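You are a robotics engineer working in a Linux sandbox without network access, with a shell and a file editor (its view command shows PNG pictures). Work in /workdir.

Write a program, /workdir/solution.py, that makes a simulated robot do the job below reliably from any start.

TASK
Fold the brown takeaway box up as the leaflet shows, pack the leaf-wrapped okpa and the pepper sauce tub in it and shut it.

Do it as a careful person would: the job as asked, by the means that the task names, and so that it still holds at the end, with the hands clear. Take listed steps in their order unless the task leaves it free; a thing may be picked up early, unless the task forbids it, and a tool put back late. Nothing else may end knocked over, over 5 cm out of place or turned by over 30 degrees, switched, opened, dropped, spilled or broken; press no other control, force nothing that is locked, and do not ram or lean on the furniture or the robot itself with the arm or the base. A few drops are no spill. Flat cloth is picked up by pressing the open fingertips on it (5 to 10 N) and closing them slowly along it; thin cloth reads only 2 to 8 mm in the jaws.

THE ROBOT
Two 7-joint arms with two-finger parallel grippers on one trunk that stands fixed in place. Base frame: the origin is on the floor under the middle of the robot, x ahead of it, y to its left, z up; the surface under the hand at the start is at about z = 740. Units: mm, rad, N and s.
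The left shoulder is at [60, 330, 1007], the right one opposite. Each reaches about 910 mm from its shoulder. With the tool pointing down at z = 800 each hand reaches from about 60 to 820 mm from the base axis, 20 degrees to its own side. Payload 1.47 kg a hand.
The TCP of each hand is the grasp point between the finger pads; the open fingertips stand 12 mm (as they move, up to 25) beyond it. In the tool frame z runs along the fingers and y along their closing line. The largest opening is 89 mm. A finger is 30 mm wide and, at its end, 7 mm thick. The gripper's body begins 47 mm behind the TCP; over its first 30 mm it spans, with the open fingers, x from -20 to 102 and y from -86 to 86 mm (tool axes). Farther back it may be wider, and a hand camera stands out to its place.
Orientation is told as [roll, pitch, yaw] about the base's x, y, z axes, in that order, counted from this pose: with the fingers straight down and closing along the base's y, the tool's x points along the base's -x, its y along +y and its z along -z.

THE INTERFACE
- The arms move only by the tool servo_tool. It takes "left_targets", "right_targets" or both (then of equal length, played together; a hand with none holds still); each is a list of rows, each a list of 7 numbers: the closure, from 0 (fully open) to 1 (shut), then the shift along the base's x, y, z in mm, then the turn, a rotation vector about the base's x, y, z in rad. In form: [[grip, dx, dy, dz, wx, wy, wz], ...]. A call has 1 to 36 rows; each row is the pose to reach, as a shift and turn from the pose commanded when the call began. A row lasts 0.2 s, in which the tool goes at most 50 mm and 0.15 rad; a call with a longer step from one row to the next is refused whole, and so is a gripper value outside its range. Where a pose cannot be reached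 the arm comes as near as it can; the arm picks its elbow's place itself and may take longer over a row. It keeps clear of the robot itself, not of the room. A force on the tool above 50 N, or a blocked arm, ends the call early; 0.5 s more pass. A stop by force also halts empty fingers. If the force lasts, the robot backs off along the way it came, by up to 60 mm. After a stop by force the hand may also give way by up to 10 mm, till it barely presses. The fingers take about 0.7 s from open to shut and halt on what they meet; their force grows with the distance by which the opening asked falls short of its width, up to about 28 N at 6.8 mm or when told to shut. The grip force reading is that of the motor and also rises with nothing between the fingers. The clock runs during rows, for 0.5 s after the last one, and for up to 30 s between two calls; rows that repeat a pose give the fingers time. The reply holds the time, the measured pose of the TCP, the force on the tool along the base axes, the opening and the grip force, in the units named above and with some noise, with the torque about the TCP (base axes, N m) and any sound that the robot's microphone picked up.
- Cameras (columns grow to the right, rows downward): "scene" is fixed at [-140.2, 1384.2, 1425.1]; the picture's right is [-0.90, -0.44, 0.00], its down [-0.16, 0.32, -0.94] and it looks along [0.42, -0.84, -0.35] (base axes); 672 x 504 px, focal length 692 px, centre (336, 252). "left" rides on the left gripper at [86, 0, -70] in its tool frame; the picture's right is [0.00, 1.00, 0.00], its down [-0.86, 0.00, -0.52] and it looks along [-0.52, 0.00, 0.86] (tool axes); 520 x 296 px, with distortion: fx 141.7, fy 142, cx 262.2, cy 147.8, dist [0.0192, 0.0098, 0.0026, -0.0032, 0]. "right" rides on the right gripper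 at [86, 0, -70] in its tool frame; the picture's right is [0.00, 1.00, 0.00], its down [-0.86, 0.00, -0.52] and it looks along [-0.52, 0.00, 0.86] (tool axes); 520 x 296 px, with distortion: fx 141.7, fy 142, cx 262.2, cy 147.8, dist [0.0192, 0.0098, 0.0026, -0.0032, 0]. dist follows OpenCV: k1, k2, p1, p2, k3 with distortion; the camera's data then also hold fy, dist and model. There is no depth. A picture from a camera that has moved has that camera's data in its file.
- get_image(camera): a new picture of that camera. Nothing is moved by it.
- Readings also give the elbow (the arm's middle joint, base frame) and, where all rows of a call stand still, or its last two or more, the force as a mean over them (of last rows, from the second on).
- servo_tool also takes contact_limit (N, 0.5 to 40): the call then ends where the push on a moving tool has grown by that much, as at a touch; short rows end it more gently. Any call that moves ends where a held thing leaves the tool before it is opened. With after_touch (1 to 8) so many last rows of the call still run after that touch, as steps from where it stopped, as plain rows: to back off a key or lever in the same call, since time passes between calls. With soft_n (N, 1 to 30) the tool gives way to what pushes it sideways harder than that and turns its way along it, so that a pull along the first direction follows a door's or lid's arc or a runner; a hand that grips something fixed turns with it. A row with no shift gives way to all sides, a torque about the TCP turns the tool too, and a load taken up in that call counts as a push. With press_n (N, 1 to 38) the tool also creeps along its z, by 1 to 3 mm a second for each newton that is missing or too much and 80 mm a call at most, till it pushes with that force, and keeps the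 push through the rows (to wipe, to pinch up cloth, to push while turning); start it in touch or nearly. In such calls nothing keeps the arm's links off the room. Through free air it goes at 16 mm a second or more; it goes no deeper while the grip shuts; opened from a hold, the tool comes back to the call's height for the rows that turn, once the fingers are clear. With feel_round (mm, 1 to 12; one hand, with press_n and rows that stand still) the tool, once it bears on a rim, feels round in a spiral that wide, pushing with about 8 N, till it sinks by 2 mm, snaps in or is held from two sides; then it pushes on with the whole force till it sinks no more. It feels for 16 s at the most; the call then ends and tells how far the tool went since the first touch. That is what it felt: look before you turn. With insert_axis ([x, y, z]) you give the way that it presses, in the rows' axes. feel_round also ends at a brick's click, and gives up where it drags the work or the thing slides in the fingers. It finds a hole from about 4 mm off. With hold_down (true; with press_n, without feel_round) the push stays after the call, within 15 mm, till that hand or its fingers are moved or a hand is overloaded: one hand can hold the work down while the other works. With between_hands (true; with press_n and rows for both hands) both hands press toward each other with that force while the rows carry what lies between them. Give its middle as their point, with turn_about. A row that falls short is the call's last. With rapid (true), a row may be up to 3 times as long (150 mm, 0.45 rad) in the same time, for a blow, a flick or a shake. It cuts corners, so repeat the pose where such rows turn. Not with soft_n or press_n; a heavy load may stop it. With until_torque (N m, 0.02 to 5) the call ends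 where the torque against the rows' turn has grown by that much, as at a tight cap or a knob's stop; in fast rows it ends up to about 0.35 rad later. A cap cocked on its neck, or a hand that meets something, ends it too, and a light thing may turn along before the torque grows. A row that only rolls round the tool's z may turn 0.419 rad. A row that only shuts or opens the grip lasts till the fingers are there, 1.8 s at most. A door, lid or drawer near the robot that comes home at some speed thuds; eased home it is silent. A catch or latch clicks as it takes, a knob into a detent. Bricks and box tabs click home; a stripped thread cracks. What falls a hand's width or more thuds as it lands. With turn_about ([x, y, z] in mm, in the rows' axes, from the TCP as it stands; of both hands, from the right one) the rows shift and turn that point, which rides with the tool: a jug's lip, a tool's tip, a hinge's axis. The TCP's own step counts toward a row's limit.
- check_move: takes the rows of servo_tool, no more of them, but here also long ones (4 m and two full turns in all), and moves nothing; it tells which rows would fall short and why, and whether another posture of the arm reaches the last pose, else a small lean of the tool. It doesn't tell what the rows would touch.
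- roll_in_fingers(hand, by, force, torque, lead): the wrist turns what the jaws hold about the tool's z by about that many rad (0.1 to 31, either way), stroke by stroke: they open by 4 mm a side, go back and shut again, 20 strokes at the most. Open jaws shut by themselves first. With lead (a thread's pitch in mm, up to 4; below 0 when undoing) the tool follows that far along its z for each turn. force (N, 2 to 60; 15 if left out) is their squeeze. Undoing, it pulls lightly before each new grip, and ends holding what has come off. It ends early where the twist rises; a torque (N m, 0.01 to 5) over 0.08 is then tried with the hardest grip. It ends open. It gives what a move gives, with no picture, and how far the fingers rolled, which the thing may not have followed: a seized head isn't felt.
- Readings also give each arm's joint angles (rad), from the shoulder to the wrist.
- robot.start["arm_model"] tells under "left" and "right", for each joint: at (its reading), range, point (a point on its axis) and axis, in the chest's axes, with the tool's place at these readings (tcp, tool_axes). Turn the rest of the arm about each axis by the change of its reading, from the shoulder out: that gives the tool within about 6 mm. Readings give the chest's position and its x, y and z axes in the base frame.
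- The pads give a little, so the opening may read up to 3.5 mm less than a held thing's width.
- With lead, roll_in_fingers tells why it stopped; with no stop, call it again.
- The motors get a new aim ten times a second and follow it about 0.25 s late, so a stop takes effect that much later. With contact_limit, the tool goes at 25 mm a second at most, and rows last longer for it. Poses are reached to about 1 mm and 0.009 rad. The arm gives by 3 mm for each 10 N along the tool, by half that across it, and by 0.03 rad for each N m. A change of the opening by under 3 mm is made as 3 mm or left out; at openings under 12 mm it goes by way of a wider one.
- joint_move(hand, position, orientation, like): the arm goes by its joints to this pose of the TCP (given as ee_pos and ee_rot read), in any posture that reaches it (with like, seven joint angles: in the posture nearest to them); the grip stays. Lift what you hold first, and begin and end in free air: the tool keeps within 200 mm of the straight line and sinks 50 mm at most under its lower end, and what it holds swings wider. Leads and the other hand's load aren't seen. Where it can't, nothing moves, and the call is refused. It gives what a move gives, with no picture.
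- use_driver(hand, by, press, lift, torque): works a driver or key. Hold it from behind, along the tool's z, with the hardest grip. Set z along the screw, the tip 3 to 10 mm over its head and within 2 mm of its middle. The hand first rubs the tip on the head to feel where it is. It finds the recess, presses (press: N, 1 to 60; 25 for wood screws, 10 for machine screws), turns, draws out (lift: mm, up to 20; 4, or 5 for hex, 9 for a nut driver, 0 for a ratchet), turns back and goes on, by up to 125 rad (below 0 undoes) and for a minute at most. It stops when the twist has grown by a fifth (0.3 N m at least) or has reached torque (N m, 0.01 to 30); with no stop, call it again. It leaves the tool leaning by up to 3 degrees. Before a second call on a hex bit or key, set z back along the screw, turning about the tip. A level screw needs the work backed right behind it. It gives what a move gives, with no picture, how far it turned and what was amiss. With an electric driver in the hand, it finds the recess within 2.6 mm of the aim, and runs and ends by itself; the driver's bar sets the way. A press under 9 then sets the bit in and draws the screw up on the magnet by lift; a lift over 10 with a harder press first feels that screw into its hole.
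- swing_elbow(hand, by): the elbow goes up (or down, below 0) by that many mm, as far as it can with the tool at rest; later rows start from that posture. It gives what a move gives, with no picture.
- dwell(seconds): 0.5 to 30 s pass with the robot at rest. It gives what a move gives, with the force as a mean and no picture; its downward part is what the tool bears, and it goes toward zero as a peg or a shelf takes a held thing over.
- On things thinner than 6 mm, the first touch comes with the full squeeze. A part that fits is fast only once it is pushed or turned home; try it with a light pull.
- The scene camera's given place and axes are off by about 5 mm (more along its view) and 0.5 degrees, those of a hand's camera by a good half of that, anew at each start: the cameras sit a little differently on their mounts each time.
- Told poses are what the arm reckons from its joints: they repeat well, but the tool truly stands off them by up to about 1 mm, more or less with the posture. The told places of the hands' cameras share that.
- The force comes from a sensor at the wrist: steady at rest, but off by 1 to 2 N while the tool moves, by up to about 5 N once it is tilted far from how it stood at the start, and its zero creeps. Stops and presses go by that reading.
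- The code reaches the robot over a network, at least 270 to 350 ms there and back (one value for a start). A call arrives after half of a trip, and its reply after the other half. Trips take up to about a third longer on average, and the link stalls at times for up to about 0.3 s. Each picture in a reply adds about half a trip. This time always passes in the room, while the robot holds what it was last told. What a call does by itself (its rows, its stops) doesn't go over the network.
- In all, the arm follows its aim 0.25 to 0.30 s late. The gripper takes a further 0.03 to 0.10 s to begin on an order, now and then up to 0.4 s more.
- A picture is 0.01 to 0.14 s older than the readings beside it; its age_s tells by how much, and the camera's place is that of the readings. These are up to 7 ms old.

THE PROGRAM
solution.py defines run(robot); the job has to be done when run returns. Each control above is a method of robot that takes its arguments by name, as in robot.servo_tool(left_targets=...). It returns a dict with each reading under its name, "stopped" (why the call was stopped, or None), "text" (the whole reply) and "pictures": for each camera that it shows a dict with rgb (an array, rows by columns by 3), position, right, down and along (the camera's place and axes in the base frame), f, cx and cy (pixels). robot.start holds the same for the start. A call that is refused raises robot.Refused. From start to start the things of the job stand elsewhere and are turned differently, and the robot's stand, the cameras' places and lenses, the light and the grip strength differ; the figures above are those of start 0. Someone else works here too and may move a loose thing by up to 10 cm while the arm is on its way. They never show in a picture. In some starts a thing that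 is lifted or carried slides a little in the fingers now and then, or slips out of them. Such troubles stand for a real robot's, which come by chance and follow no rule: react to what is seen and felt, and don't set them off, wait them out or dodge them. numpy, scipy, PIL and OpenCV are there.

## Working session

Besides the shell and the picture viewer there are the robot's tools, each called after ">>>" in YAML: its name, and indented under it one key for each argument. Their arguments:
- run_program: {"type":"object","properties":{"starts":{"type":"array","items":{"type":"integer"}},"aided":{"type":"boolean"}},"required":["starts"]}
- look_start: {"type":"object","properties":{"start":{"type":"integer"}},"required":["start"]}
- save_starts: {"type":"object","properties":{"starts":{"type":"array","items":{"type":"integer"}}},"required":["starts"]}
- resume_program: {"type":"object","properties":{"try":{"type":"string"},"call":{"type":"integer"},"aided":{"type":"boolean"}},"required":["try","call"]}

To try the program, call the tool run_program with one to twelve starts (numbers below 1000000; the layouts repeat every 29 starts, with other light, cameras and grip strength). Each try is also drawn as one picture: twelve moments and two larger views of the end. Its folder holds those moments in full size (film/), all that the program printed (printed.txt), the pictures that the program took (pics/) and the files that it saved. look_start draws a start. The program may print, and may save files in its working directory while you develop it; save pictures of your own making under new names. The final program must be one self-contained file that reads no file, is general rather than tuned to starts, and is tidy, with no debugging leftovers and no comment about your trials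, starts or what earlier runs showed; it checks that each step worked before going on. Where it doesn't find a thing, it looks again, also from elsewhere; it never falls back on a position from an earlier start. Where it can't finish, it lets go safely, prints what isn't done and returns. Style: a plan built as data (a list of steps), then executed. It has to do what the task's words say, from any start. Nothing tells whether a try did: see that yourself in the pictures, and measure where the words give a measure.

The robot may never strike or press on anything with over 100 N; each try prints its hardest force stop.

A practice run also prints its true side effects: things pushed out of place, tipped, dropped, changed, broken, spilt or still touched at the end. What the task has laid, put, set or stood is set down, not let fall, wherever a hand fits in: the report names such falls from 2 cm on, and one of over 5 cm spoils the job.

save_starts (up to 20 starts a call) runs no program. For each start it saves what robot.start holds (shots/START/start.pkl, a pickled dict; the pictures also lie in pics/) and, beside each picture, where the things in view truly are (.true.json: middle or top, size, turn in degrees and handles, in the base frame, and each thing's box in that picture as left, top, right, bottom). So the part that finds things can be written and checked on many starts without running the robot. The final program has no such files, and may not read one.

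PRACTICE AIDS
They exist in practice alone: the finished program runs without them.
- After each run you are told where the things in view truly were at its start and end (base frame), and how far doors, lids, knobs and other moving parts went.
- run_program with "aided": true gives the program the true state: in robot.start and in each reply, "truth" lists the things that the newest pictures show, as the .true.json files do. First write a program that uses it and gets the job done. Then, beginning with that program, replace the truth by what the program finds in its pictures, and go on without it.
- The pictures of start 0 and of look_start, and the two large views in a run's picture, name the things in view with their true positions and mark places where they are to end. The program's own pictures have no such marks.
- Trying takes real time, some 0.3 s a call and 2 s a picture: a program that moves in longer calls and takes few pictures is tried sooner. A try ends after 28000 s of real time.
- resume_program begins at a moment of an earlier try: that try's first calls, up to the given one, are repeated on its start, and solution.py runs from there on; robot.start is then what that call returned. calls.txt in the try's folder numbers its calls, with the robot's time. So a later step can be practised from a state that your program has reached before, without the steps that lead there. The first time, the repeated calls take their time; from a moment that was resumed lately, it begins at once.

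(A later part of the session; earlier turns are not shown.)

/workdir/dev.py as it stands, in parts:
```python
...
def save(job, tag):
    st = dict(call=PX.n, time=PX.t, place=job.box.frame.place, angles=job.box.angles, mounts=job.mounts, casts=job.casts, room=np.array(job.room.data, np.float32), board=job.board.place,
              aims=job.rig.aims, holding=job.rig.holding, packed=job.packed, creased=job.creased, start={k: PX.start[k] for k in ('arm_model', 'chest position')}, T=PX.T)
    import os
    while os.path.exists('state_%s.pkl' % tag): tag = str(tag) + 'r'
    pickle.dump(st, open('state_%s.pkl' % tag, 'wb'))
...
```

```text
start 1034: the program ran to its end; ended at 1049 s after 427 calls; force stops 0; side effects: none; picture: runs/092_start1034/film.png
truly, at the start (base frame, mm): brown takeaway box middle [362.0, 29.0, 741.0], turned -95.0 degrees; leaf-wrapped okpa middle [396.0, -279.0, 765.0], turned -123.0 degrees; brown takeaway box inside top [364.0, 29.0, 743.0], turned -95.0 degrees; pepper sauce tub middle [325.0, -228.0, 764.0], turned -126.0 degrees; serving board middle [362.0, -254.0, 744.0], turned -126.0 degrees; box leaflet middle [691.0, -359.0, 873.0], turned -92.0 degrees; brown takeaway box left side middle [372.0, 145.0, 741.0], turned to 0.0 degrees (shut 90.0, open 0.0); brown takeaway box left back ear middle [473.0, 136.0, 741.0], turned to 0.0 degrees (shut 90.0, open 0.0); brown takeaway box back wall middle [464.0, 20.0, 741.0], turned to -0.0 degrees (shut 90.0, open 0.0); brown takeaway box left front ear middle [270.0, 154.0, 741.0], turned to -0.0 degrees (shut 90.0, open 0.0); brown takeaway box front wall middle [261.0, 38.0, 741.0], turned to -0.0 degrees (shut 90.0, open 0.0); brown takeaway box right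 back ear middle [453.0, -96.0, 741.0], turned to 0.0 degrees (shut 90.0, open 0.0); brown takeaway box wall top middle [233.0, 40.0, 741.0], turned to -0.0 degrees (shut 90.0, open 0.0); brown takeaway box right side middle [352.0, -87.0, 741.0], turned to 0.0 degrees (shut 90.0, open 0.0); brown takeaway box right lid wing middle [554.0, -94.0, 741.0], turned to 0.0 degrees (shut 90.0, open 0.0); brown takeaway box inner wall middle [205.0, 43.0, 741.0], turned to -0.0 degrees (shut 90.0, open 0.0)
truly, at the end (base frame, mm): brown takeaway box wall top middle [433.0, 28.0, 792.0], turned to 81.3 degrees (shut 90.0, open 0.0); yellow t-shirt middle [550.0, 644.0, 775.0], its own corners (two of the hem, then the upper outer ends) [[545.0, 564.0, 742.0], [527.0, 639.0, 741.0], [648.0, 661.0, 741.0], [477.0, 584.0, 743.0]], the middle of its top edge [602.0, 736.0, 742.0], 17% lying open; serving board middle [362.0, -254.0, 744.0], turned -126.0 degrees; brown takeaway box front wall middle [432.0, 25.0, 767.0], turned to 89.5 degrees (shut 90.0, open 0.0); brown takeaway box inner wall middle [433.0, 32.0, 768.0], turned to 97.8 degrees (shut 90.0, open 0.0); box leaflet middle [691.0, -359.0, 873.0], turned -92.0 degrees; brown takeaway box lid middle [441.0, 108.0, 790.0], turned to 93.5 degrees (shut 90.0, open 0.0); brown takeaway box right side middle [531.0, 92.0, 767.0], turned to 89.5 degrees (shut 90.0, open 0.0); brown takeaway box back wall middle [447.0, 178.0, 767.0], turned to 87.6 degrees (shut 90.0, open 0.0); brown takeaway box left lid wing middle [356.0, 114.0, 771.0], turned to 96.3 degrees (shut 90.0, open 0.0); brown takeaway box left side middle [349.0, 110.0, 767.0], turned to 89.5 degrees (shut 90.0, open 0.0)
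truly, parts that move: brown takeaway box left side turns from 90 (shut) to 0 (open) degrees: 0 at the start, 0 to 145.6 on the way, 89.5 at the end; brown takeaway box left back ear turns from 90 (shut) to 0 (open) degrees: 0 at the start, -26.1 to 147.2 on the way, 89.4 at the end; brown takeaway box back wall turns from 90 (shut) to 0 (open) degrees: -0 at the start, -0.4 to 90.5 on the way, 87.6 at the end; brown takeaway box left front ear turns from 90 (shut) to 0 (open) degrees: -0 at the start, -26.2 to 150.5 on the way, 89.6 at the end; brown takeaway box front wall turns from 90 (shut) to 0 (open) degrees: -0 at the start, -0.1 to 90.6 on the way, 89.5 at the end; brown takeaway box right back ear turns from 90 (shut) to 0 (open) degrees: 0 at the start, -25.3 to 149.3 on the way, 89.4 at the end; brown takeaway box wall top turns from 90 (shut) to 0 (open) degrees: -0 at the start, -0 to 88.2 on the way, 81.3 at the end; brown takeaway box right side turns from 90 (shut) to 0 (open) degrees: 0 at the start, 0 to 145.3 on the way, 89.5 at the end
While trying to pack the sauce tub: the sauce tub has moved

start 1036: the program ran to its end; ended at 1013 s after 419 calls; force stops 0; side effects: none; picture: runs/092_start1036/film.png
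truly, at the start (base frame, mm): brown takeaway box middle [535.0, 137.0, 741.0], turned -77.0 degrees; leaf-wrapped okpa middle [437.0, -225.0, 765.0], turned -131.0 degrees; brown takeaway box inside top [536.0, 137.0, 743.0], turned -77.0 degrees; pepper sauce tub middle [375.0, -165.0, 764.0], turned -134.0 degrees; brown takeaway box front wall middle [436.0, 113.0, 741.0], turned to -0.0 degrees (shut 90.0, open 0.0); brown takeaway box wall top middle [408.0, 107.0, 741.0], turned to -0.0 degrees (shut 90.0, open 0.0); brown takeaway box inner wall middle [381.0, 100.0, 741.0], turned to -0.0 degrees (shut 90.0, open 0.0); brown takeaway box left front ear middle [408.0, 227.0, 741.0], turned to -0.0 degrees (shut 90.0, open 0.0); brown takeaway box left side middle [508.0, 251.0, 741.0], turned to 0.0 degrees (shut 90.0, open 0.0); brown takeaway box right front ear middle [462.0, 0.0, 741.0], turned to -0.0 degrees (shut 90.0, open 0.0); serving board middle [407.0, -196.0, 744.0], turned -134.0 degrees; brown takeaway box right side middle [562.0, 24.0, 741.0], turned to 0.0 degrees (shut 90.0, open 0.0); brown takeaway box back wall middle [634.0, 161.0, 741.0], turned to -0.0 degrees (shut 90.0, open 0.0); box leaflet middle [679.0, -345.0, 873.0], turned -93.0 degrees; brown takeaway box left back ear middle [606.0, 274.0, 741.0], turned to 0.0 degrees (shut 90.0, open 0.0); brown takeaway box right back ear middle [660.0, 47.0, 741.0], turned to 0.0 degrees (shut 90.0, open 0.0)
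truly, at the end (base frame, mm): serving board middle [407.0, -196.0, 744.0], turned -134.0 degrees; brown takeaway box wall top middle [433.0, 26.0, 792.0], turned to 85.2 degrees (shut 90.0, open 0.0); brown takeaway box front wall middle [433.0, 23.0, 767.0], turned to 89.4 degrees (shut 90.0, open 0.0); brown takeaway box inner wall middle [433.0, 30.0, 767.0], turned to 94.0 degrees (shut 90.0, open 0.0); box leaflet middle [679.0, -345.0, 873.0], turned -93.0 degrees; brown takeaway box lid middle [440.0, 106.0, 792.0], turned to 92.1 degrees (shut 90.0, open 0.0); brown takeaway box right side middle [531.0, 91.0, 767.0], turned to 89.4 degrees (shut 90.0, open 0.0); brown takeaway box back wall middle [446.0, 177.0, 767.0], turned to 87.5 degrees (shut 90.0, open 0.0); brown takeaway box left side middle [348.0, 107.0, 767.0], turned to 89.4 degrees (shut 90.0, open 0.0); brown takeaway box left back ear middle [382.0, 178.0, 767.0], turned to 89.4 degrees (shut 90.0, open 0.0)
truly, parts that move: brown takeaway box front wall turns from 90 (shut) to 0 (open) degrees: -0 at the start, -0.2 to 90.5 on the way, 89.4 at the end; brown takeaway box wall top turns from 90 (shut) to 0 (open) degrees: -0 at the start, -0 to 87.7 on the way, 85.2 at the end; brown takeaway box inner wall turns from 90 (shut) to 0 (open) degrees: -0 at the start, -0 to 127.6 on the way, 94 at the end; brown takeaway box left front ear turns from 90 (shut) to 0 (open) degrees: -0 at the start, -24.6 to 149.7 on the way, 89.6 at the end; brown takeaway box left side turns from 90 (shut) to 0 (open) degrees: 0 at the start, 0 to 145 on the way, 89.4 at the end; brown takeaway box right front ear turns from 90 (shut) to 0 (open) degrees: -0 at the start, -20.4 to 148.8 on the way, 89.6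 at the end; brown takeaway box right side turns from 90 (shut) to 0 (open) degrees: 0 at the start, 0 to 143.4 on the way, 89.4 at the end; brown takeaway box back wall turns from 90 (shut) to 0 (open) degrees: -0 at the start, -0.1 to 90.5 on the way, 87.5 at the end

start 1037: the program ran to its end; ended at 1069 s after 417 calls; force stops 0; side effects: none; picture: runs/092_start1037/film.png
truly, at the start (base frame, mm): brown takeaway box middle [507.0, 116.0, 741.0], turned -108.0 degrees; leaf-wrapped okpa middle [459.0, -165.0, 765.0], turned 51.0 degrees; brown takeaway box inside top [509.0, 116.0, 743.0], turned -108.0 degrees; pepper sauce tub middle [524.0, -223.0, 764.0], turned 48.0 degrees; brown takeaway box front wall middle [410.0, 148.0, 741.0], turned to -0.0 degrees (shut 90.0, open 0.0); serving board middle [490.0, -193.0, 744.0], turned 48.0 degrees; brown takeaway box wall top middle [383.0, 156.0, 741.0], turned to -0.0 degrees (shut 90.0, open 0.0); brown takeaway box inner wall middle [357.0, 165.0, 741.0], turned to -0.0 degrees (shut 90.0, open 0.0); brown takeaway box right front ear middle [374.0, 37.0, 741.0], turned to -0.0 degrees (shut 90.0, open 0.0); brown takeaway box left front ear middle [445.0, 259.0, 741.0], turned to -0.0 degrees (shut 90.0, open 0.0); brown takeaway box right side middle [472.0, 5.0, 741.0], turned to 0.0 degrees (shut 90.0, open 0.0); brown takeaway box left side middle [543.0, 228.0, 741.0], turned to 0.0 degrees (shut 90.0, open 0.0); brown takeaway box back wall middle [604.0, 85.0, 741.0], turned to -0.0 degrees (shut 90.0, open 0.0); brown takeaway box right back ear middle [568.0, -25.0, 741.0], turned to 0.0 degrees (shut 90.0, open 0.0); brown takeaway box left back ear middle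 [639.0, 197.0, 741.0], turned to 0.0 degrees (shut 90.0, open 0.0); brown takeaway box lid middle [696.0, 56.0, 741.0], turned to 0.0 degrees (shut 90.0, open 0.0)
truly, at the end (base frame, mm): serving board middle [490.0, -193.0, 744.0], turned 48.0 degrees; brown takeaway box wall top middle [429.0, 26.0, 792.0], turned to 85.5 degrees (shut 90.0, open 0.0); brown takeaway box front wall middle [429.0, 23.0, 767.0], turned to 89.4 degrees (shut 90.0, open 0.0); brown takeaway box inner wall middle [429.0, 30.0, 767.0], turned to 93.7 degrees (shut 90.0, open 0.0); brown takeaway box lid middle [438.0, 105.0, 790.0], turned to 92.6 degrees (shut 90.0, open 0.0); brown takeaway box right side middle [528.0, 89.0, 767.0], turned to 89.4 degrees (shut 90.0, open 0.0); brown takeaway box back wall middle [445.0, 176.0, 767.0], turned to 88.8 degrees (shut 90.0, open 0.0); brown takeaway box left side middle [346.0, 109.0, 767.0], turned to 89.4 degrees (shut 90.0, open 0.0)
truly, parts that move: brown takeaway box front wall turns from 90 (shut) to 0 (open) degrees: -0 at the start, -0.1 to 90.6 on the way, 89.4 at the end; brown takeaway box wall top turns from 90 (shut) to 0 (open) degrees: -0 at the start, -0 to 88.5 on the way, 85.5 at the end; brown takeaway box inner wall turns from 90 (shut) to 0 (open) degrees: -0 at the start, -0 to 126.3 on the way, 93.7 at the end; brown takeaway box right front ear turns from 90 (shut) to 0 (open) degrees: -0 at the start, -19.6 to 148.2 on the way, 89.6 at the end; brown takeaway box left front ear turns from 90 (shut) to 0 (open) degrees: -0 at the start, -17.6 to 149.3 on the way, 89.6 at the end; brown takeaway box right side turns from 90 (shut) to 0 (open) degrees: 0 at the start, 0 to 143.2 on the way, 89.4 at the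 end; brown takeaway box left side turns from 90 (shut) to 0 (open) degrees: 0 at the start, 0 to 142.5 on the way, 89.4 at the end; brown takeaway box back wall turns from 90 (shut) to 0 (open) degrees: -0 at the start, -0.7 to 90.5 on the way, 88.8 at the end

start 1039: the program ran to its end; ended at 1063 s after 422 calls; force stops 0; side effects: none; picture: runs/092_start1039/film.png
truly, at the start (base frame, mm): brown takeaway box middle [379.0, 38.0, 741.0], turned -89.0 degrees; leaf-wrapped okpa middle [309.0, -212.0, 765.0], turned 26.0 degrees; brown takeaway box inside top [380.0, 38.0, 743.0], turned -89.0 degrees; pepper sauce tub middle [342.0, -292.0, 764.0], turned 23.0 degrees; brown takeaway box back wall middle [481.0, 41.0, 741.0], turned to -0.0 degrees (shut 90.0, open 0.0); brown takeaway box lid middle [577.0, 43.0, 741.0], turned to 0.0 degrees (shut 90.0, open 0.0); brown takeaway box right back ear middle [483.0, -76.0, 741.0], turned to 0.0 degrees (shut 90.0, open 0.0); brown takeaway box left back ear middle [477.0, 157.0, 741.0], turned to 0.0 degrees (shut 90.0, open 0.0); brown takeaway box right side middle [382.0, -78.0, 741.0], turned to 0.0 degrees (shut 90.0, open 0.0); brown takeaway box left side middle [376.0, 155.0, 741.0], turned to 0.0 degrees (shut 90.0, open 0.0); brown takeaway box right lid wing middle [583.0, -63.0, 741.0], turned to 0.0 degrees (shut 90.0, open 0.0); brown takeaway box left lid wing middle [578.0, 149.0, 741.0], turned to 0.0 degrees (shut 90.0, open 0.0); brown takeaway box front wall middle [277.0, 36.0, 741.0], turned to -0.0 degrees (shut 90.0, open 0.0); brown takeaway box lid flap middle [669.0, 45.0, 741.0], turned to 0.0 degrees (shut 90.0, open 0.0); brown takeaway box wall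 top middle [249.0, 35.0, 741.0], turned to -0.0 degrees (shut 90.0, open 0.0); brown takeaway box right front ear middle [279.0, -81.0, 741.0], turned to -0.0 degrees (shut 90.0, open 0.0)
truly, at the end (base frame, mm): brown takeaway box middle [440.0, 108.0, 741.0], turned -6.0 degrees; brown takeaway box wall top middle [433.0, 34.0, 792.0], turned to 85.8 degrees (shut 90.0, open 0.0); serving board middle [325.0, -251.0, 744.0], turned 23.0 degrees; brown takeaway box front wall middle [432.0, 31.0, 767.0], turned to 89.4 degrees (shut 90.0, open 0.0); brown takeaway box lid flap middle [433.0, 43.0, 772.0], turned to 87.6 degrees (shut 90.0, open 0.0); brown takeaway box inner wall middle [433.0, 38.0, 767.0], turned to 93.3 degrees (shut 90.0, open 0.0); box leaflet middle [674.0, -374.0, 873.0], turned -107.0 degrees; brown takeaway box lid middle [441.0, 115.0, 792.0], turned to 92.0 degrees (shut 90.0, open 0.0); brown takeaway box back wall middle [448.0, 185.0, 767.0], turned to 87.4 degrees (shut 90.0, open 0.0); brown takeaway box right side middle [531.0, 98.0, 767.0], turned to 89.4 degrees (shut 90.0, open 0.0); brown takeaway box left lid wing middle [356.0, 120.0, 773.0], turned to 95.4 degrees (shut 90.0, open 0.0); brown takeaway box left side middle [349.0, 117.0, 767.0], turned to 89.4 degrees (shut 90.0, open 0.0)
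truly, parts that move: brown takeaway box back wall turns from 90 (shut) to 0 (open) degrees: -0 at the start, -0.5 to 90.5 on the way, 87.4 at the end; brown takeaway box lid turns from 90 (shut) to 0 (open) degrees: 0 at the start, -0.5 to 92 on the way, 92 at the end; brown takeaway box right back ear turns from 90 (shut) to 0 (open) degrees: 0 at the start, -24.2 to 148.1 on the way, 89.4 at the end; brown takeaway box left back ear turns from 90 (shut) to 0 (open) degrees: 0 at the start, -27.9 to 148.5 on the way, 89.4 at the end; brown takeaway box right side turns from 90 (shut) to 0 (open) degrees: 0 at the start, 0 to 144.9 on the way, 89.4 at the end; brown takeaway box left side turns from 90 (shut) to 0 (open) degrees: 0 at the start, 0 to 146.6 on the way, 89.4 at the end; brown takeaway box right lid wing turns from 90 (shut) to 0 (open) degrees: 0 at the start, 0 to 157.4 on the way, 93.8 at the end; brown takeaway box left lid wing turns from 90 (shut) to 0 (open) degrees: 0 at the start, 0 to 160.1 on the way, 95.4 at the end

start 1042: the program ran to its end; ended at 1070 s after 425 calls; force stops 0; side effects: none; picture: runs/092_start1042/film.png
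truly, at the start (base frame, mm): brown takeaway box middle [439.0, 40.0, 741.0], turned -78.0 degrees; leaf-wrapped okpa middle [380.0, -212.0, 765.0], turned 30.0 degrees; brown takeaway box inside top [441.0, 40.0, 743.0], turned -78.0 degrees; pepper sauce tub middle [420.0, -290.0, 764.0], turned 27.0 degrees; brown takeaway box left side middle [415.0, 154.0, 741.0], turned to 0.0 degrees (shut 90.0, open 0.0); brown takeaway box left back ear middle [514.0, 175.0, 741.0], turned to 0.0 degrees (shut 90.0, open 0.0); brown takeaway box back wall middle [539.0, 61.0, 741.0], turned to -0.0 degrees (shut 90.0, open 0.0); brown takeaway box left front ear middle [314.0, 132.0, 741.0], turned to -0.0 degrees (shut 90.0, open 0.0); brown takeaway box front wall middle [340.0, 18.0, 741.0], turned to -0.0 degrees (shut 90.0, open 0.0); box leaflet middle [697.0, -338.0, 873.0], turned -72.0 degrees; serving board middle [399.0, -250.0, 744.0], turned 27.0 degrees; brown takeaway box wall top middle [312.0, 12.0, 741.0], turned to -0.0 degrees (shut 90.0, open 0.0); brown takeaway box left lid wing middle [614.0, 186.0, 741.0], turned to 0.0 degrees (shut 90.0, open 0.0); brown takeaway box lid middle [633.0, 81.0, 741.0], turned to 0.0 degrees (shut 90.0, open 0.0); brown takeaway box right side middle [464.0, -74.0, 741.0], turned to 0.0 degrees (shut 90.0, open 0.0); brown takeaway box inner wall middle [285.0, 6.0, 741.0], turned to -0.0 degrees (shut 90.0, open 0.0)
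truly, at the end (base frame, mm): serving board middle [399.0, -250.0, 744.0], turned 27.0 degrees; brown takeaway box wall top middle [432.0, 33.0, 792.0], turned to 86.3 degrees (shut 90.0, open 0.0); brown takeaway box front wall middle [431.0, 30.0, 767.0], turned to 89.4 degrees (shut 90.0, open 0.0); brown takeaway box lid flap middle [432.0, 41.0, 774.0], turned to 88.3 degrees (shut 90.0, open 0.0); brown takeaway box inner wall middle [432.0, 37.0, 767.0], turned to 92.9 degrees (shut 90.0, open 0.0); yellow t-shirt middle [600.0, 694.0, 775.0], its own corners (two of the hem, then the upper outer ends) [[595.0, 614.0, 742.0], [577.0, 689.0, 741.0], [698.0, 711.0, 741.0], [527.0, 634.0, 743.0]], the middle of its top edge [652.0, 786.0, 742.0], 17% lying open; box leaflet middle [697.0, -338.0, 873.0], turned -72.0 degrees; brown takeaway box lid middle [439.0, 114.0, 793.0], turned to 91.2 degrees (shut 90.0, open 0.0); brown takeaway box back wall middle [445.0, 184.0, 767.0], turned to 87.4 degrees (shut 90.0, open 0.0); brown takeaway box right side middle [530.0, 98.0, 767.0], turned to 89.3 degrees (shut 90.0, open 0.0); brown takeaway box left lid wing middle [353.0, 117.0, 774.0], turned to 95.2 degrees (shut 90.0, open 0.0); brown takeaway box left side middle [347.0, 114.0, 767.0], turned to 89.4 degrees (shut 90.0, open 0.0)
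truly, parts that move: brown takeaway box left side turns from 90 (shut) to 0 (open) degrees: 0 at the start, 0 to 144.3 on the way, 89.4 at the end; brown takeaway box left back ear turns from 90 (shut) to 0 (open) degrees: 0 at the start, -22.7 to 152.3 on the way, 89.4 at the end; brown takeaway box back wall turns from 90 (shut) to 0 (open) degrees: -0 at the start, -0.5 to 90.5 on the way, 87.4 at the end; brown takeaway box left front ear turns from 90 (shut) to 0 (open) degrees: -0 at the start, -22.7 to 148.8 on the way, 89.6 at the end; brown takeaway box front wall turns from 90 (shut) to 0 (open) degrees: -0 at the start, -0.2 to 90.5 on the way, 89.4 at the end; brown takeaway box wall top turns from 90 (shut) to 0 (open) degrees: -0 at the start, -0 to 87.9 on the way, 86.3 at the end; brown takeaway box left lid wing turns from 90 (shut) to 0 (open) degrees: 0 at the start, 0 to 159.8 on the way, 95.2 at the end; brown takeaway box lid turns from 90 (shut) to 0 (open) degrees: 0 at the start, -0.4 to 91.5 on the way, 91.2 at the end

start 1043: the program ran to its end; ended at 1070 s after 419 calls; force stops 0; side effects: none; picture: runs/092_start1043/film.png
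truly, at the start (base frame, mm): brown takeaway box middle [430.0, 87.0, 741.0], turned -92.0 degrees; leaf-wrapped okpa middle [346.0, -211.0, 765.0], turned 19.0 degrees; brown takeaway box inside top [432.0, 87.0, 743.0], turned -92.0 degrees; pepper sauce tub middle [370.0, -295.0, 764.0], turned 16.0 degrees; box leaflet middle [639.0, -376.0, 873.0], turned -75.0 degrees; brown takeaway box left side middle [435.0, 203.0, 741.0], turned to 0.0 degrees (shut 90.0, open 0.0); brown takeaway box left back ear middle [536.0, 199.0, 741.0], turned to 0.0 degrees (shut 90.0, open 0.0); brown takeaway box left front ear middle [333.0, 207.0, 741.0], turned to -0.0 degrees (shut 90.0, open 0.0); brown takeaway box back wall middle [532.0, 83.0, 741.0], turned to -0.0 degrees (shut 90.0, open 0.0); brown takeaway box front wall middle [329.0, 91.0, 741.0], turned to -0.0 degrees (shut 90.0, open 0.0); serving board middle [357.0, -251.0, 744.0], turned 16.0 degrees; brown takeaway box wall top middle [300.0, 92.0, 741.0], turned to -0.0 degrees (shut 90.0, open 0.0); brown takeaway box inner wall middle [272.0, 93.0, 741.0], turned to -0.0 degrees (shut 90.0, open 0.0); brown takeaway box right side middle [426.0, -30.0, 741.0], turned to 0.0 degrees (shut 90.0, open 0.0); brown takeaway box left lid wing middle [636.0, 185.0, 741.0], turned to 0.0 degrees (shut 90.0, open 0.0); brown takeaway box lid middle [628.0, 79.0, 741.0], turned to 0.0 degrees (shut 90.0, open 0.0)
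truly, at the end (base frame, mm): brown takeaway box middle [437.0, 105.0, 741.0], turned -6.0 degrees; brown takeaway box wall top middle [430.0, 32.0, 792.0], turned to 84.7 degrees (shut 90.0, open 0.0); serving board middle [357.0, -251.0, 744.0], turned 16.0 degrees; brown takeaway box front wall middle [430.0, 29.0, 767.0], turned to 89.4 degrees (shut 90.0, open 0.0); brown takeaway box lid flap middle [431.0, 40.0, 773.0], turned to 87.7 degrees (shut 90.0, open 0.0); brown takeaway box inner wall middle [430.0, 36.0, 768.0], turned to 94.4 degrees (shut 90.0, open 0.0); box leaflet middle [639.0, -376.0, 873.0], turned -75.0 degrees; brown takeaway box lid middle [438.0, 112.0, 792.0], turned to 91.8 degrees (shut 90.0, open 0.0); brown takeaway box right side middle [529.0, 96.0, 767.0], turned to 89.3 degrees (shut 90.0, open 0.0); brown takeaway box back wall middle [445.0, 182.0, 767.0], turned to 87.4 degrees (shut 90.0, open 0.0); brown takeaway box left back ear middle [381.0, 184.0, 767.0], turned to 89.4 degrees (shut 90.0, open 0.0); brown takeaway box left lid wing middle [353.0, 117.0, 773.0], turned to 96.1 degrees (shut 90.0, open 0.0); brown takeaway box left side middle [346.0, 114.0, 767.0], turned to 89.3 degrees (shut 90.0, open 0.0)
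truly, parts that move: brown takeaway box left side turns from 90 (shut) to 0 (open) degrees: 0 at the start, 0 to 145.7 on the way, 89.3 at the end; brown takeaway box left back ear turns from 90 (shut) to 0 (open) degrees: 0 at the start, -26.5 to 150.6 on the way, 89.4 at the end; brown takeaway box left front ear turns from 90 (shut) to 0 (open) degrees: -0 at the start, -26.6 to 148.6 on the way, 89.6 at the end; brown takeaway box back wall turns from 90 (shut) to 0 (open) degrees: -0 at the start, -0.7 to 90.5 on the way, 87.4 at the end; brown takeaway box front wall turns from 90 (shut) to 0 (open) degrees: -0 at the start, -0.2 to 90.5 on the way, 89.4 at the end; brown takeaway box wall top turns from 90 (shut) to 0 (open) degrees: -0 at the start, -0 to 88.4 on the way, 84.7 at the end; brown takeaway box inner wall turns from 90 (shut) to 0 (open) degrees: -0 at the start, -0 to 126.8 on the way, 94.4 at the end; brown takeaway box right side turns from 90 (shut) to 0 (open) degrees: 0 at the start, 0 to 142.5 on the way, 89.3 at the end

start 1050: the program ran to its end; ended at 1196 s after 487 calls; force stops 0; side effects: none; picture: runs/092_start1050/film.png
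truly, at the start (base frame, mm): brown takeaway box middle [364.0, 241.0, 741.0], turned -99.0 degrees; leaf-wrapped okpa middle [407.0, -24.0, 765.0], turned -60.0 degrees; brown takeaway box inside top [366.0, 241.0, 743.0], turned -99.0 degrees; pepper sauce tub middle [330.0, -64.0, 764.0], turned -63.0 degrees; brown takeaway box left back ear middle [482.0, 341.0, 741.0], turned to 0.0 degrees (shut 90.0, open 0.0); brown takeaway box left side middle [382.0, 356.0, 741.0], turned to 0.0 degrees (shut 90.0, open 0.0); brown takeaway box left lid wing middle [579.0, 315.0, 741.0], turned to 0.0 degrees (shut 90.0, open 0.0); brown takeaway box left front ear middle [281.0, 372.0, 741.0], turned to -0.0 degrees (shut 90.0, open 0.0); brown takeaway box back wall middle [465.0, 226.0, 741.0], turned to -0.0 degrees (shut 90.0, open 0.0); serving board middle [370.0, -43.0, 744.0], turned -63.0 degrees; brown takeaway box lid middle [560.0, 211.0, 741.0], turned to 0.0 degrees (shut 90.0, open 0.0); brown takeaway box right back ear middle [447.0, 111.0, 741.0], turned to 0.0 degrees (shut 90.0, open 0.0); brown takeaway box right lid wing middle [547.0, 106.0, 741.0], turned to 0.0 degrees (shut 90.0, open 0.0); brown takeaway box front wall middle [264.0, 256.0, 741.0], turned to -0.0 degrees (shut 90.0, open 0.0); box leaflet middle [716.0, -114.0, 873.0], turned -93.0 degrees; brown takeaway box right side middle [347.0, 126.0, 741.0], turned to 0.0 degrees (shut 90.0, open 0.0)
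truly, at the end (base frame, mm): serving board middle [370.0, -43.0, 744.0], turned -63.0 degrees; box leaflet middle [716.0, -114.0, 873.0], turned -93.0 degrees; brown takeaway box back wall middle [466.0, 248.0, 767.0], turned to 87.4 degrees (shut 90.0, open 0.0); brown takeaway box wall top middle [454.0, 98.0, 792.0], turned to 84.7 degrees (shut 90.0, open 0.0); brown takeaway box lid middle [460.0, 178.0, 792.0], turned to 91.8 degrees (shut 90.0, open 0.0); brown takeaway box inner wall middle [454.0, 101.0, 768.0], turned to 94.4 degrees (shut 90.0, open 0.0); brown takeaway box left side middle [368.0, 178.0, 767.0], turned to 89.4 degrees (shut 90.0, open 0.0); brown takeaway box right side middle [551.0, 164.0, 767.0], turned to 89.4 degrees (shut 90.0, open 0.0)
truly, parts that move: brown takeaway box left back ear turns from 90 (shut) to 0 (open) degrees: 0 at the start, -22.3 to 149.4 on the way, 89.4 at the end; brown takeaway box left side turns from 90 (shut) to 0 (open) degrees: 0 at the start, 0 to 144.2 on the way, 89.4 at the end; brown takeaway box left lid wing turns from 90 (shut) to 0 (open) degrees: 0 at the start, 0 to 160.9 on the way, 95.8 at the end; brown takeaway box left front ear turns from 90 (shut) to 0 (open) degrees: -0 at the start, -22.3 to 151.7 on the way, 89.6 at the end; brown takeaway box back wall turns from 90 (shut) to 0 (open) degrees: -0 at the start, -0.7 to 90.5 on the way, 87.4 at the end; brown takeaway box lid turns from 90 (shut) to 0 (open) degrees: 0 at the start, -0.8 to 91.8 on the way, 91.8 at the end; brown takeaway box right back ear turns from 90 (shut) to 0 (open) degrees: 0 at the start, -18.5 to 150 on the way, 89.4 at the end; brown takeaway box right lid wing turns from 90 (shut) to 0 (open) degrees: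 0 at the start, 0 to 160.5 on the way, 95.6 at the end

start 1055: the program ran to its end; ended at 1141 s after 459 calls; force stops 0; side effects: none; picture: runs/092_start1055/film.png
truly, at the start (base frame, mm): brown takeaway box middle [401.0, 245.0, 741.0], turned -94.0 degrees; leaf-wrapped okpa middle [271.0, -49.0, 765.0], turned 116.0 degrees; brown takeaway box inside top [402.0, 245.0, 743.0], turned -94.0 degrees; pepper sauce tub middle [352.0, -15.0, 764.0], turned 113.0 degrees; box leaflet middle [590.0, -181.0, 873.0], turned -91.0 degrees; serving board middle [310.0, -32.0, 744.0], turned 113.0 degrees; brown takeaway box left side middle [408.0, 361.0, 741.0], turned to 0.0 degrees (shut 90.0, open 0.0); brown takeaway box right back ear middle [494.0, 122.0, 741.0], turned to 0.0 degrees (shut 90.0, open 0.0); brown takeaway box right side middle [393.0, 129.0, 741.0], turned to 0.0 degrees (shut 90.0, open 0.0); brown takeaway box left front ear middle [306.0, 368.0, 741.0], turned to -0.0 degrees (shut 90.0, open 0.0); brown takeaway box left back ear middle [509.0, 355.0, 741.0], turned to 0.0 degrees (shut 90.0, open 0.0); brown takeaway box right lid wing middle [595.0, 126.0, 741.0], turned to 0.0 degrees (shut 90.0, open 0.0); brown takeaway box front wall middle [299.0, 251.0, 741.0], turned to -0.0 degrees (shut 90.0, open 0.0); brown takeaway box back wall middle [502.0, 238.0, 741.0], turned to -0.0 degrees (shut 90.0, open 0.0); brown takeaway box wall top middle [271.0, 253.0, 741.0], turned to -0.0 degrees (shut 90.0, open 0.0); brown takeaway box right front ear middle [291.0, 135.0, 741.0], turned to -0.0 degrees (shut 90.0, open 0.0)
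truly, at the end (base frame, mm): box leaflet middle [590.0, -181.0, 873.0], turned -91.0 degrees; brown takeaway box back wall middle [460.0, 244.0, 767.0], turned to 87.4 degrees (shut 90.0, open 0.0); brown takeaway box left back ear middle [397.0, 257.0, 767.0], turned to 89.4 degrees (shut 90.0, open 0.0); serving board middle [310.0, -32.0, 744.0], turned 113.0 degrees; brown takeaway box wall top middle [419.0, 98.0, 792.0], turned to 86.1 degrees (shut 90.0, open 0.0); brown takeaway box lid middle [441.0, 176.0, 793.0], turned to 91.6 degrees (shut 90.0, open 0.0); brown takeaway box front wall middle [418.0, 95.0, 767.0], turned to 89.4 degrees (shut 90.0, open 0.0); brown takeaway box inner wall middle [420.0, 102.0, 767.0], turned to 93.0 degrees (shut 90.0, open 0.0); brown takeaway box left lid wing middle [358.0, 196.0, 774.0], turned to 96.7 degrees (shut 90.0, open 0.0); brown takeaway box left side middle [350.0, 194.0, 767.0], turned to 89.4 degrees (shut 90.0, open 0.0); brown takeaway box right side middle [527.0, 144.0, 767.0], turned to 89.4 degrees (shut 90.0, open 0.0)
truly, parts that move: brown takeaway box left side turns from 90 (shut) to 0 (open) degrees: 0 at the start, 0 to 145.2 on the way, 89.4 at the end; brown takeaway box right back ear turns from 90 (shut) to 0 (open) degrees: 0 at the start, -20.4 to 151.5 on the way, 89.4 at the end; brown takeaway box right side turns from 90 (shut) to 0 (open) degrees: 0 at the start, 0 to 143.5 on the way, 89.4 at the end; brown takeaway box left front ear turns from 90 (shut) to 0 (open) degrees: -0 at the start, -25.2 to 147.8 on the way, 89.6 at the end; brown takeaway box left back ear turns from 90 (shut) to 0 (open) degrees: 0 at the start, -25.2 to 150.4 on the way, 89.4 at the end; brown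 takeaway box right lid wing turns from 90 (shut) to 0 (open) degrees: 0 at the start, 0 to 162.7 on the way, 96.8 at the end; brown takeaway box front wall turns from 90 (shut) to 0 (open) degrees: -0 at the start, -0.2 to 90.5 on the way, 89.4 at the end; brown takeaway box back wall turns from 90 (shut) to 0 (open) degrees: -0 at the start, -0.5 to 90.5 on the way, 87.4 at the end

start 1069: the program ran to its end; ended at 1084 s after 456 calls; force stops 0; side effects: none; picture: runs/092_start1069/film.png
truly, at the start (base frame, mm): brown takeaway box middle [392.0, 147.0, 741.0], turned -87.0 degrees; leaf-wrapped okpa middle [288.0, -135.0, 765.0], turned 103.0 degrees; brown takeaway box inside top [394.0, 147.0, 743.0], turned -87.0 degrees; pepper sauce tub middle [373.0, -119.0, 764.0], turned 100.0 degrees; box leaflet middle [561.0, -219.0, 873.0], turned -92.0 degrees; brown takeaway box left back ear middle [488.0, 268.0, 741.0], turned to 0.0 degrees (shut 90.0, open 0.0); brown takeaway box left side middle [387.0, 263.0, 741.0], turned to 0.0 degrees (shut 90.0, open 0.0); brown takeaway box back wall middle [494.0, 151.0, 741.0], turned to -0.0 degrees (shut 90.0, open 0.0); brown takeaway box left lid wing middle [588.0, 262.0, 741.0], turned to 0.0 degrees (shut 90.0, open 0.0); brown takeaway box lid middle [590.0, 156.0, 741.0], turned to 0.0 degrees (shut 90.0, open 0.0); serving board middle [329.0, -127.0, 744.0], turned 100.0 degrees; brown takeaway box left front ear middle [284.0, 259.0, 741.0], turned to -0.0 degrees (shut 90.0, open 0.0); brown takeaway box right side middle [397.0, 30.0, 741.0], turned to 0.0 degrees (shut 90.0, open 0.0); brown takeaway box front wall middle [290.0, 142.0, 741.0], turned to -0.0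 degrees (shut 90.0, open 0.0); brown takeaway box right back ear middle [498.0, 35.0, 741.0], turned to 0.0 degrees (shut 90.0, open 0.0); brown takeaway box lid flap middle [682.0, 160.0, 741.0], turned to 0.0 degrees (shut 90.0, open 0.0)
truly, at the end (base frame, mm): box leaflet middle [562.0, -219.0, 873.0], turned -93.0 degrees; serving board middle [329.0, -127.0, 744.0], turned 100.0 degrees; brown takeaway box wall top middle [433.0, 50.0, 792.0], turned to 83.5 degrees (shut 90.0, open 0.0); brown takeaway box front wall middle [433.0, 46.0, 767.0], turned to 89.5 degrees (shut 90.0, open 0.0); brown takeaway box inner wall middle [433.0, 53.0, 768.0], turned to 95.6 degrees (shut 90.0, open 0.0); brown takeaway box back wall middle [447.0, 200.0, 767.0], turned to 87.4 degrees (shut 90.0, open 0.0); brown takeaway box lid middle [440.0, 130.0, 792.0], turned to 91.8 degrees (shut 90.0, open 0.0); brown takeaway box right side middle [531.0, 114.0, 767.0], turned to 89.4 degrees (shut 90.0, open 0.0); brown takeaway box left lid wing middle [355.0, 135.0, 773.0], turned to 95.9 degrees (shut 90.0, open 0.0); brown takeaway box left side middle [348.0, 131.0, 767.0], turned to 89.4 degrees (shut 90.0, open 0.0)
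truly, parts that move: brown takeaway box left back ear turns from 90 (shut) to 0 (open) degrees: 0 at the start, -23.7 to 150.9 on the way, 89.4 at the end; brown takeaway box left side turns from 90 (shut) to 0 (open) degrees: 0 at the start, 0 to 144.7 on the way, 89.4 at the end; brown takeaway box back wall turns from 90 (shut) to 0 (open) degrees: -0 at the start, -0.1 to 90.5 on the way, 87.4 at the end; brown takeaway box left lid wing turns from 90 (shut) to 0 (open) degrees: 0 at the start, 0 to 161.5 on the way, 95.9 at the end; brown takeaway box lid turns from 90 (shut) to 0 (open) degrees: 0 at the start, -0.6 to 92 on the way, 91.8 at the end; brown takeaway box left front ear turns from 90 (shut) to 0 (open) degrees: -0 at the start, -23.7 to 152 on the way, 89.6 at the end; brown takeaway box right side turns from 90 (shut) to 0 (open) degrees: 0 at the start, 0 to 143.5 on the way, 89.4 at the end; brown takeaway box front wall turns from 90 (shut) to 0 (open) degrees: -0 at the start, -0.1 to 90.5 on the way, 89.5 at the end
While trying to pack the sauce tub: the sauce tub has moved
```

```bash
cd /workdir; ls; ls runs | tail -20; cmp solution.py final_v2.py && echo same; wc solution.py
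```

```text
B
L
M
M2
P
S
__pycache__
a.txt
b.txt
bak068
build.py
dev.py
e.py
e_close_ok.py
ed.py
final_v1.py
final_v2.py
kin.py
lay.py
lib0.py
lk.py
m1.txt
m2.txt
mock.py
mock_extra.py
mont.py
pics
rect.py
replay.py
runs
shots
solution.py
src
start0
steps.py
t.py
t10.py
t11.py
t12.py
t13.py
t14.py
t15.py
t16.py
t17.py
t18.py
t19.py
t2.py
t20.py
t21.py
t3.py
t4.py
t5.py
t6.py
t7.py
t8.py
t9.py
v
v.png
vlib.py
x1.py
x2.py
x3.py
x4.py
x5.py
xlib.py
090_start1028
090_start1029
090_start1031
090_start1035
090_start1038
090_start1040
090_start1041
091_start1040
092_start1030
092_start1032
092_start1033
092_start1034
092_start1036
092_start1037
092_start1039
092_start1042
092_start1043
092_start1050
092_start1055
092_start1069
same
 1702  9960 83402 solution.py
```

```bash
cd /workdir; d=$(ls -d runs/092* | head -1); echo $d; ls $d; ls $d/pics | head -80; cat $d/printed.txt | head -60
```

```text
runs/092_start1030
calls.txt
film
film.png
pics
printed.txt
solution.py
000_left.json
000_left.png
000_right.json
000_right.png
000_scene.json
000_scene.png
002_right.json
002_right.png
005_right.json
005_right.png
008_left.json
008_left.png
010_left.json
010_left.png
013_right.json
013_right.png
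015_right.json
015_right.png
018_right.json
018_right.png
023_left.json
023_left.png
026_left.json
026_left.png
028_left.json
028_left.png
034_left.json
034_left.png
035_right.json
035_right.png
040_left.json
040_left.png
069_left.json
069_left.png
072_left.json
072_left.png
080_left.json
080_left.png
086_right.json
086_right.png
087_left.json
087_left.png
092_right.json
092_right.png
120_left.json
120_left.png
125_left.json
125_left.png
128_right.json
128_right.png
145_right.json
145_right.png
156_right.json
156_right.png
160_right.json
160_right.png
164_left.json
164_left.png
181_left.json
181_left.png
191_left.json
191_left.png
195_left.json
195_left.png
201_left.json
201_left.png
207_right.json
207_right.png
208_left.json
208_left.png
212_right.json
212_right.png
224_right.json
224_right.png
252_left.json
252_left.png
255_left.json
255_left.png
262_left.json
262_left.png
```

```bash
cd /workdir; for d in runs/092*; do echo $d; cat $d/printed.txt; ls $d/pics | grep png | tail -14 | tr '\n' ' '; echo; done; grep -n "def check_packed" -A40 solution.py; grep -n "^PLAN" -A60 solution.py | head -100
```

```text
runs/092_start1030
397_left.png 403_right.png 406_right.png 408_right.png 416_right.png 426_right.png 428_right.png 431_right.png 433_right.png 440_right.png 449_right.png 453_right.png 454_left.png 470_left.png 
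runs/092_start1032
While trying to pack the sauce tub: the sauce tub has moved
409_right.png 418_right.png 420_right.png 423_right.png 426_right.png 430_left.png 435_right.png 438_right.png 440_right.png 447_right.png 456_right.png 460_right.png 461_left.png 478_left.png 
runs/092_start1033
While trying to pack the sauce tub: the sauce tub does not go down into the box
430_right.png 432_right.png 435_right.png 437_right.png 445_right.png 460_left.png 465_right.png 469_right.png 471_right.png 478_right.png 486_right.png 490_right.png 491_left.png 508_left.png 
runs/092_start1034
While trying to pack the sauce tub: the sauce tub has moved
410_right.png 419_right.png 421_right.png 425_right.png 427_right.png 431_left.png 436_right.png 439_right.png 441_right.png 448_right.png 457_right.png 461_right.png 462_left.png 479_left.png 
runs/092_start1036
397_left.png 402_right.png 405_right.png 407_right.png 417_right.png 426_right.png 428_right.png 432_right.png 434_right.png 441_right.png 449_right.png 454_right.png 455_left.png 471_left.png 
runs/092_start1037
394_left.png 399_right.png 402_right.png 404_right.png 413_right.png 422_right.png 424_right.png 427_right.png 429_right.png 437_right.png 445_right.png 449_right.png 450_left.png 466_left.png 
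runs/092_start1039
399_left.png 404_right.png 408_right.png 410_right.png 419_right.png 429_right.png 431_right.png 434_right.png 436_right.png 443_right.png 452_right.png 456_right.png 457_left.png 474_left.png 
runs/092_start1042
403_left.png 408_right.png 411_right.png 413_right.png 421_right.png 430_right.png 432_right.png 435_right.png 438_right.png 446_right.png 454_right.png 459_right.png 460_left.png 477_left.png 
runs/092_start1043
397_left.png 402_right.png 405_right.png 407_right.png 416_right.png 425_right.png 427_right.png 431_right.png 433_right.png 440_right.png 448_right.png 453_right.png 454_left.png 471_left.png 
runs/092_start1050
465_right.png 467_right.png 475_right.png 485_right.png 488_left.png 494_left.png 498_right.png 502_right.png 504_right.png 511_right.png 519_right.png 523_right.png 524_left.png 540_left.png 
runs/092_start1055
434_right.png 436_right.png 445_right.png 455_right.png 457_right.png 460_right.png 462_right.png 469_right.png 477_right.png 483_left.png 489_left.png 495_right.png 496_left.png 512_left.png 
runs/092_start1069
While trying to pack the sauce tub: the sauce tub has moved
440_right.png 449_right.png 451_right.png 455_right.png 457_right.png 461_left.png 466_right.png 469_right.png 471_right.png 478_right.png 487_right.png 491_right.png 492_left.png 509_left.png 
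977:    def check_packed(self, food):
978-        view = next(self.views_from('right', (0, -90, 90, 180)))
979-        self.fit([view], least=0.5)
980-        place = food.find(view, self.floor)
981-        if place is not None:
982-            self.note_packed(food, place)
983-
984-    def overview(self):
985-        """Pictures of the whole table from high up, each time from somewhat other places."""
986-        views, aside = [], 35 * cs(110 * self.overviews) * (self.overviews > 0)
987-        self.overviews += 1
988-        for hand, *place, yaw in (('right', 380, -150, 0), ('right', 420, -100, -90),
989-                                  ('left', 400, 260, 5), ('left', 430, 440, 30)):
990-            self.travel(hand, WORLD.pose(*place + aside, 280, yaw, gap=OPEN))
991-            views.append(self.view(hand))
992-        return views
993-
994-    def find_again(self, unknown):
995-        try:
996-            self.inspect(unknown)
997-        except Failed:
998-            self.fit(self.overview(), unknown)
999-
1000-    def survey(self):
1001-        """Find the blank and the things round it, and learn how the cameras sit on the hands."""
1002-        views = self.overview()
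1003-        self.box = fit_box(views, search_box(views, Box(WORLD), anywhere=True))[0]
1004-        self.board, leaflet = find_board(views, self.box), find_leaflet(views)
1005-        if self.board is None or leaflet is None:
1006-            raise Failed('the board or the leaflet is not to be seen')
1007-        self.leaflet = cKDTree(leaflet_points(leaflet))
1008-        self.room = cKDTree(np.vstack([board_points(self.board), self.leaflet.data, cloth_points(views)]))
1009-        for hand in ('right', 'left'):
1010-            views = list(islice(self.views_from(hand, SIGN[hand] * np.array([0, 90, 180, 270, 45, 135]), 20, 130), 3))
1011-            self.box, share, _ = fit_box(views, search_box(views[-1:], self.box), calibrate=True)
1012-            if share < 0.82:
1013-                self.mounts[hand][:] = 0
1014-                raise Failed('the blank does not lie still')
1015-        self.surveyed = True
1016-
1017-
1610:PLAN = [
1611-    Step('raise the sides', side_folds, ACROSS, {'left side': UP, 'right side': UP}),
1612-    Step('turn the right ears in', lambda job: [FoldEars('right')], ACROSS,
1613-         {'right front ear': UP, 'right back ear': UP}),
1614-    Step('turn the left ears in', lambda job: [FoldEars('left')], ACROSS,
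1615-         {'left front ear': UP, 'left back ear': UP}),
1616-    Step('raise the front wall and lock it', lambda job: [RollFront()], (485, 205, 10),
1617-         {'front wall': SQUARE, 'wall top': SQUARE, 'inner wall': SQUARE}),
1618-    Step('raise the back wall', tray_tips(90, 46), ASLANT, {'back wall': (30, 95)}),
1619-    Step('fold the left wing', lid_folds('left wing', 200, (180, 0), (180, -50, 180, (-27, 10))), ASLANT,
1620-         {'left wing': (83, 115)}),
1621-    Step('fold the flap', lid_folds('flap', 269.7, (90, -90), (150, 0, -90, (-20, 0))), ALONG, {'flap': (58, 100)}),
1622-    Step('fold the right wing', lid_folds('right wing', 205, (180, 0), (200, 45, -90, (-20, 0))), ALONG,
1623-         {'right wing': (83, 115)}),
1624-    Step('set the tray down', tray_tips(0), ALONG, {'base': (-8, 8)}),
1625-    Step('pack the okpa', packings(OKPA, (90, -90)), ALONG, food=[OKPA.name]),
1626-    Step('pack the sauce tub', packings(TUB, (180, 0)), ALONG, food=[TUB.name]),
1627-    Step('shut the lid', lambda job: [ShutLid(job.box.angles['back wall'], job.box.angles['lid'])], ALONG,
1628-         {'back wall': UP, 'lid': SQUARE}),
1629-]
1630-
1631-
1632-def is_done(job, step):
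1633-    return set(job.packed) >= set(step.food) and all(
1634-        low <= job.box.angles[name] <= high for name, (low, high) in step.angles.items())
1635-
1636-
1637-def stations(job, station):
1638-    """Places for the box, the best first: where it lies if that is near the station, then round the station."""
1639-    here = job.box.frame
1640-    if max(job.box.angles['left side'], job.box.angles['right side']) < UP[0]:
1641-        return [here]
1642-    best = Frame(*station)
1643-    offsets = product(range(-60, 101, 20), range(-80, 121, 20), range(-30, 31, 10))
1644-    frames = sorted((Frame(*best.place + offset) for offset in offsets), key=best.distance_to)
1645-    return [here, *frames] if here.distance_to(best) < 60 else frames
1646-
1647-
1648-def do(job, step):
1649-    """Choose a place and a way with room enough, bring the box there and work on it."""
1650-    def clearance(choice, floor):
1651-        frame, way = choice
1652-        stays = frame is job.box.frame and job.box.angles['base'] < 10
1653-        boxes = [Box(frame, job.box.angles | tilt) for tilt in ({}, {'base': 0})]
1654-        least = ROOMY if stays else min(map(job.gap_round, boxes)) - 5
1655-        return min(least, job.clearance(way.poses(frame), floor)) if least > floor else least
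1656-
1657-    frame, way = best_of(product(stations(job, step.station), step.ways(job)), clearance)
1658-    for _ in range(3):
1659-        if job.box.frame.distance_to(frame) > 12:
1660-            slide_box(job, frame)
1661-    way.run(job)
1662-
1663-
1664-def carry_out(job, step):
1665-    """Work at a step till it is seen to be done. After a mishap the hands let go and the box is measured anew."""
1666-    mishap = False
1667-    for tries_left in range(TRIES, -1, -1):
1668-        try:
1669-            if mishap:
1670-                job.let_go()
```

```bash
cd /workdir; cat > /tmp/m.py <<'E'
import glob,os
from PIL import Image, ImageDraw
ds=sorted(glob.glob('runs/092*'))
W,H=520,296
im=Image.new('RGB',(W*3,H*4))
for i,d in enumerate(ds):
    p=sorted(glob.glob(d+'/pics/*_right.png'))[-1]
    a=Image.open(p).convert('RGB')
    ImageDraw.Draw(a).text((4,4),d[-4:]+' '+os.path.basename(p),fill=(255,0,0))
    im.paste(a,((i%3)*W,(i//3)*H))
im.save('/workdir/v/packed092.png')
E
python3 /tmp/m.py
```

```text
(no output)
```

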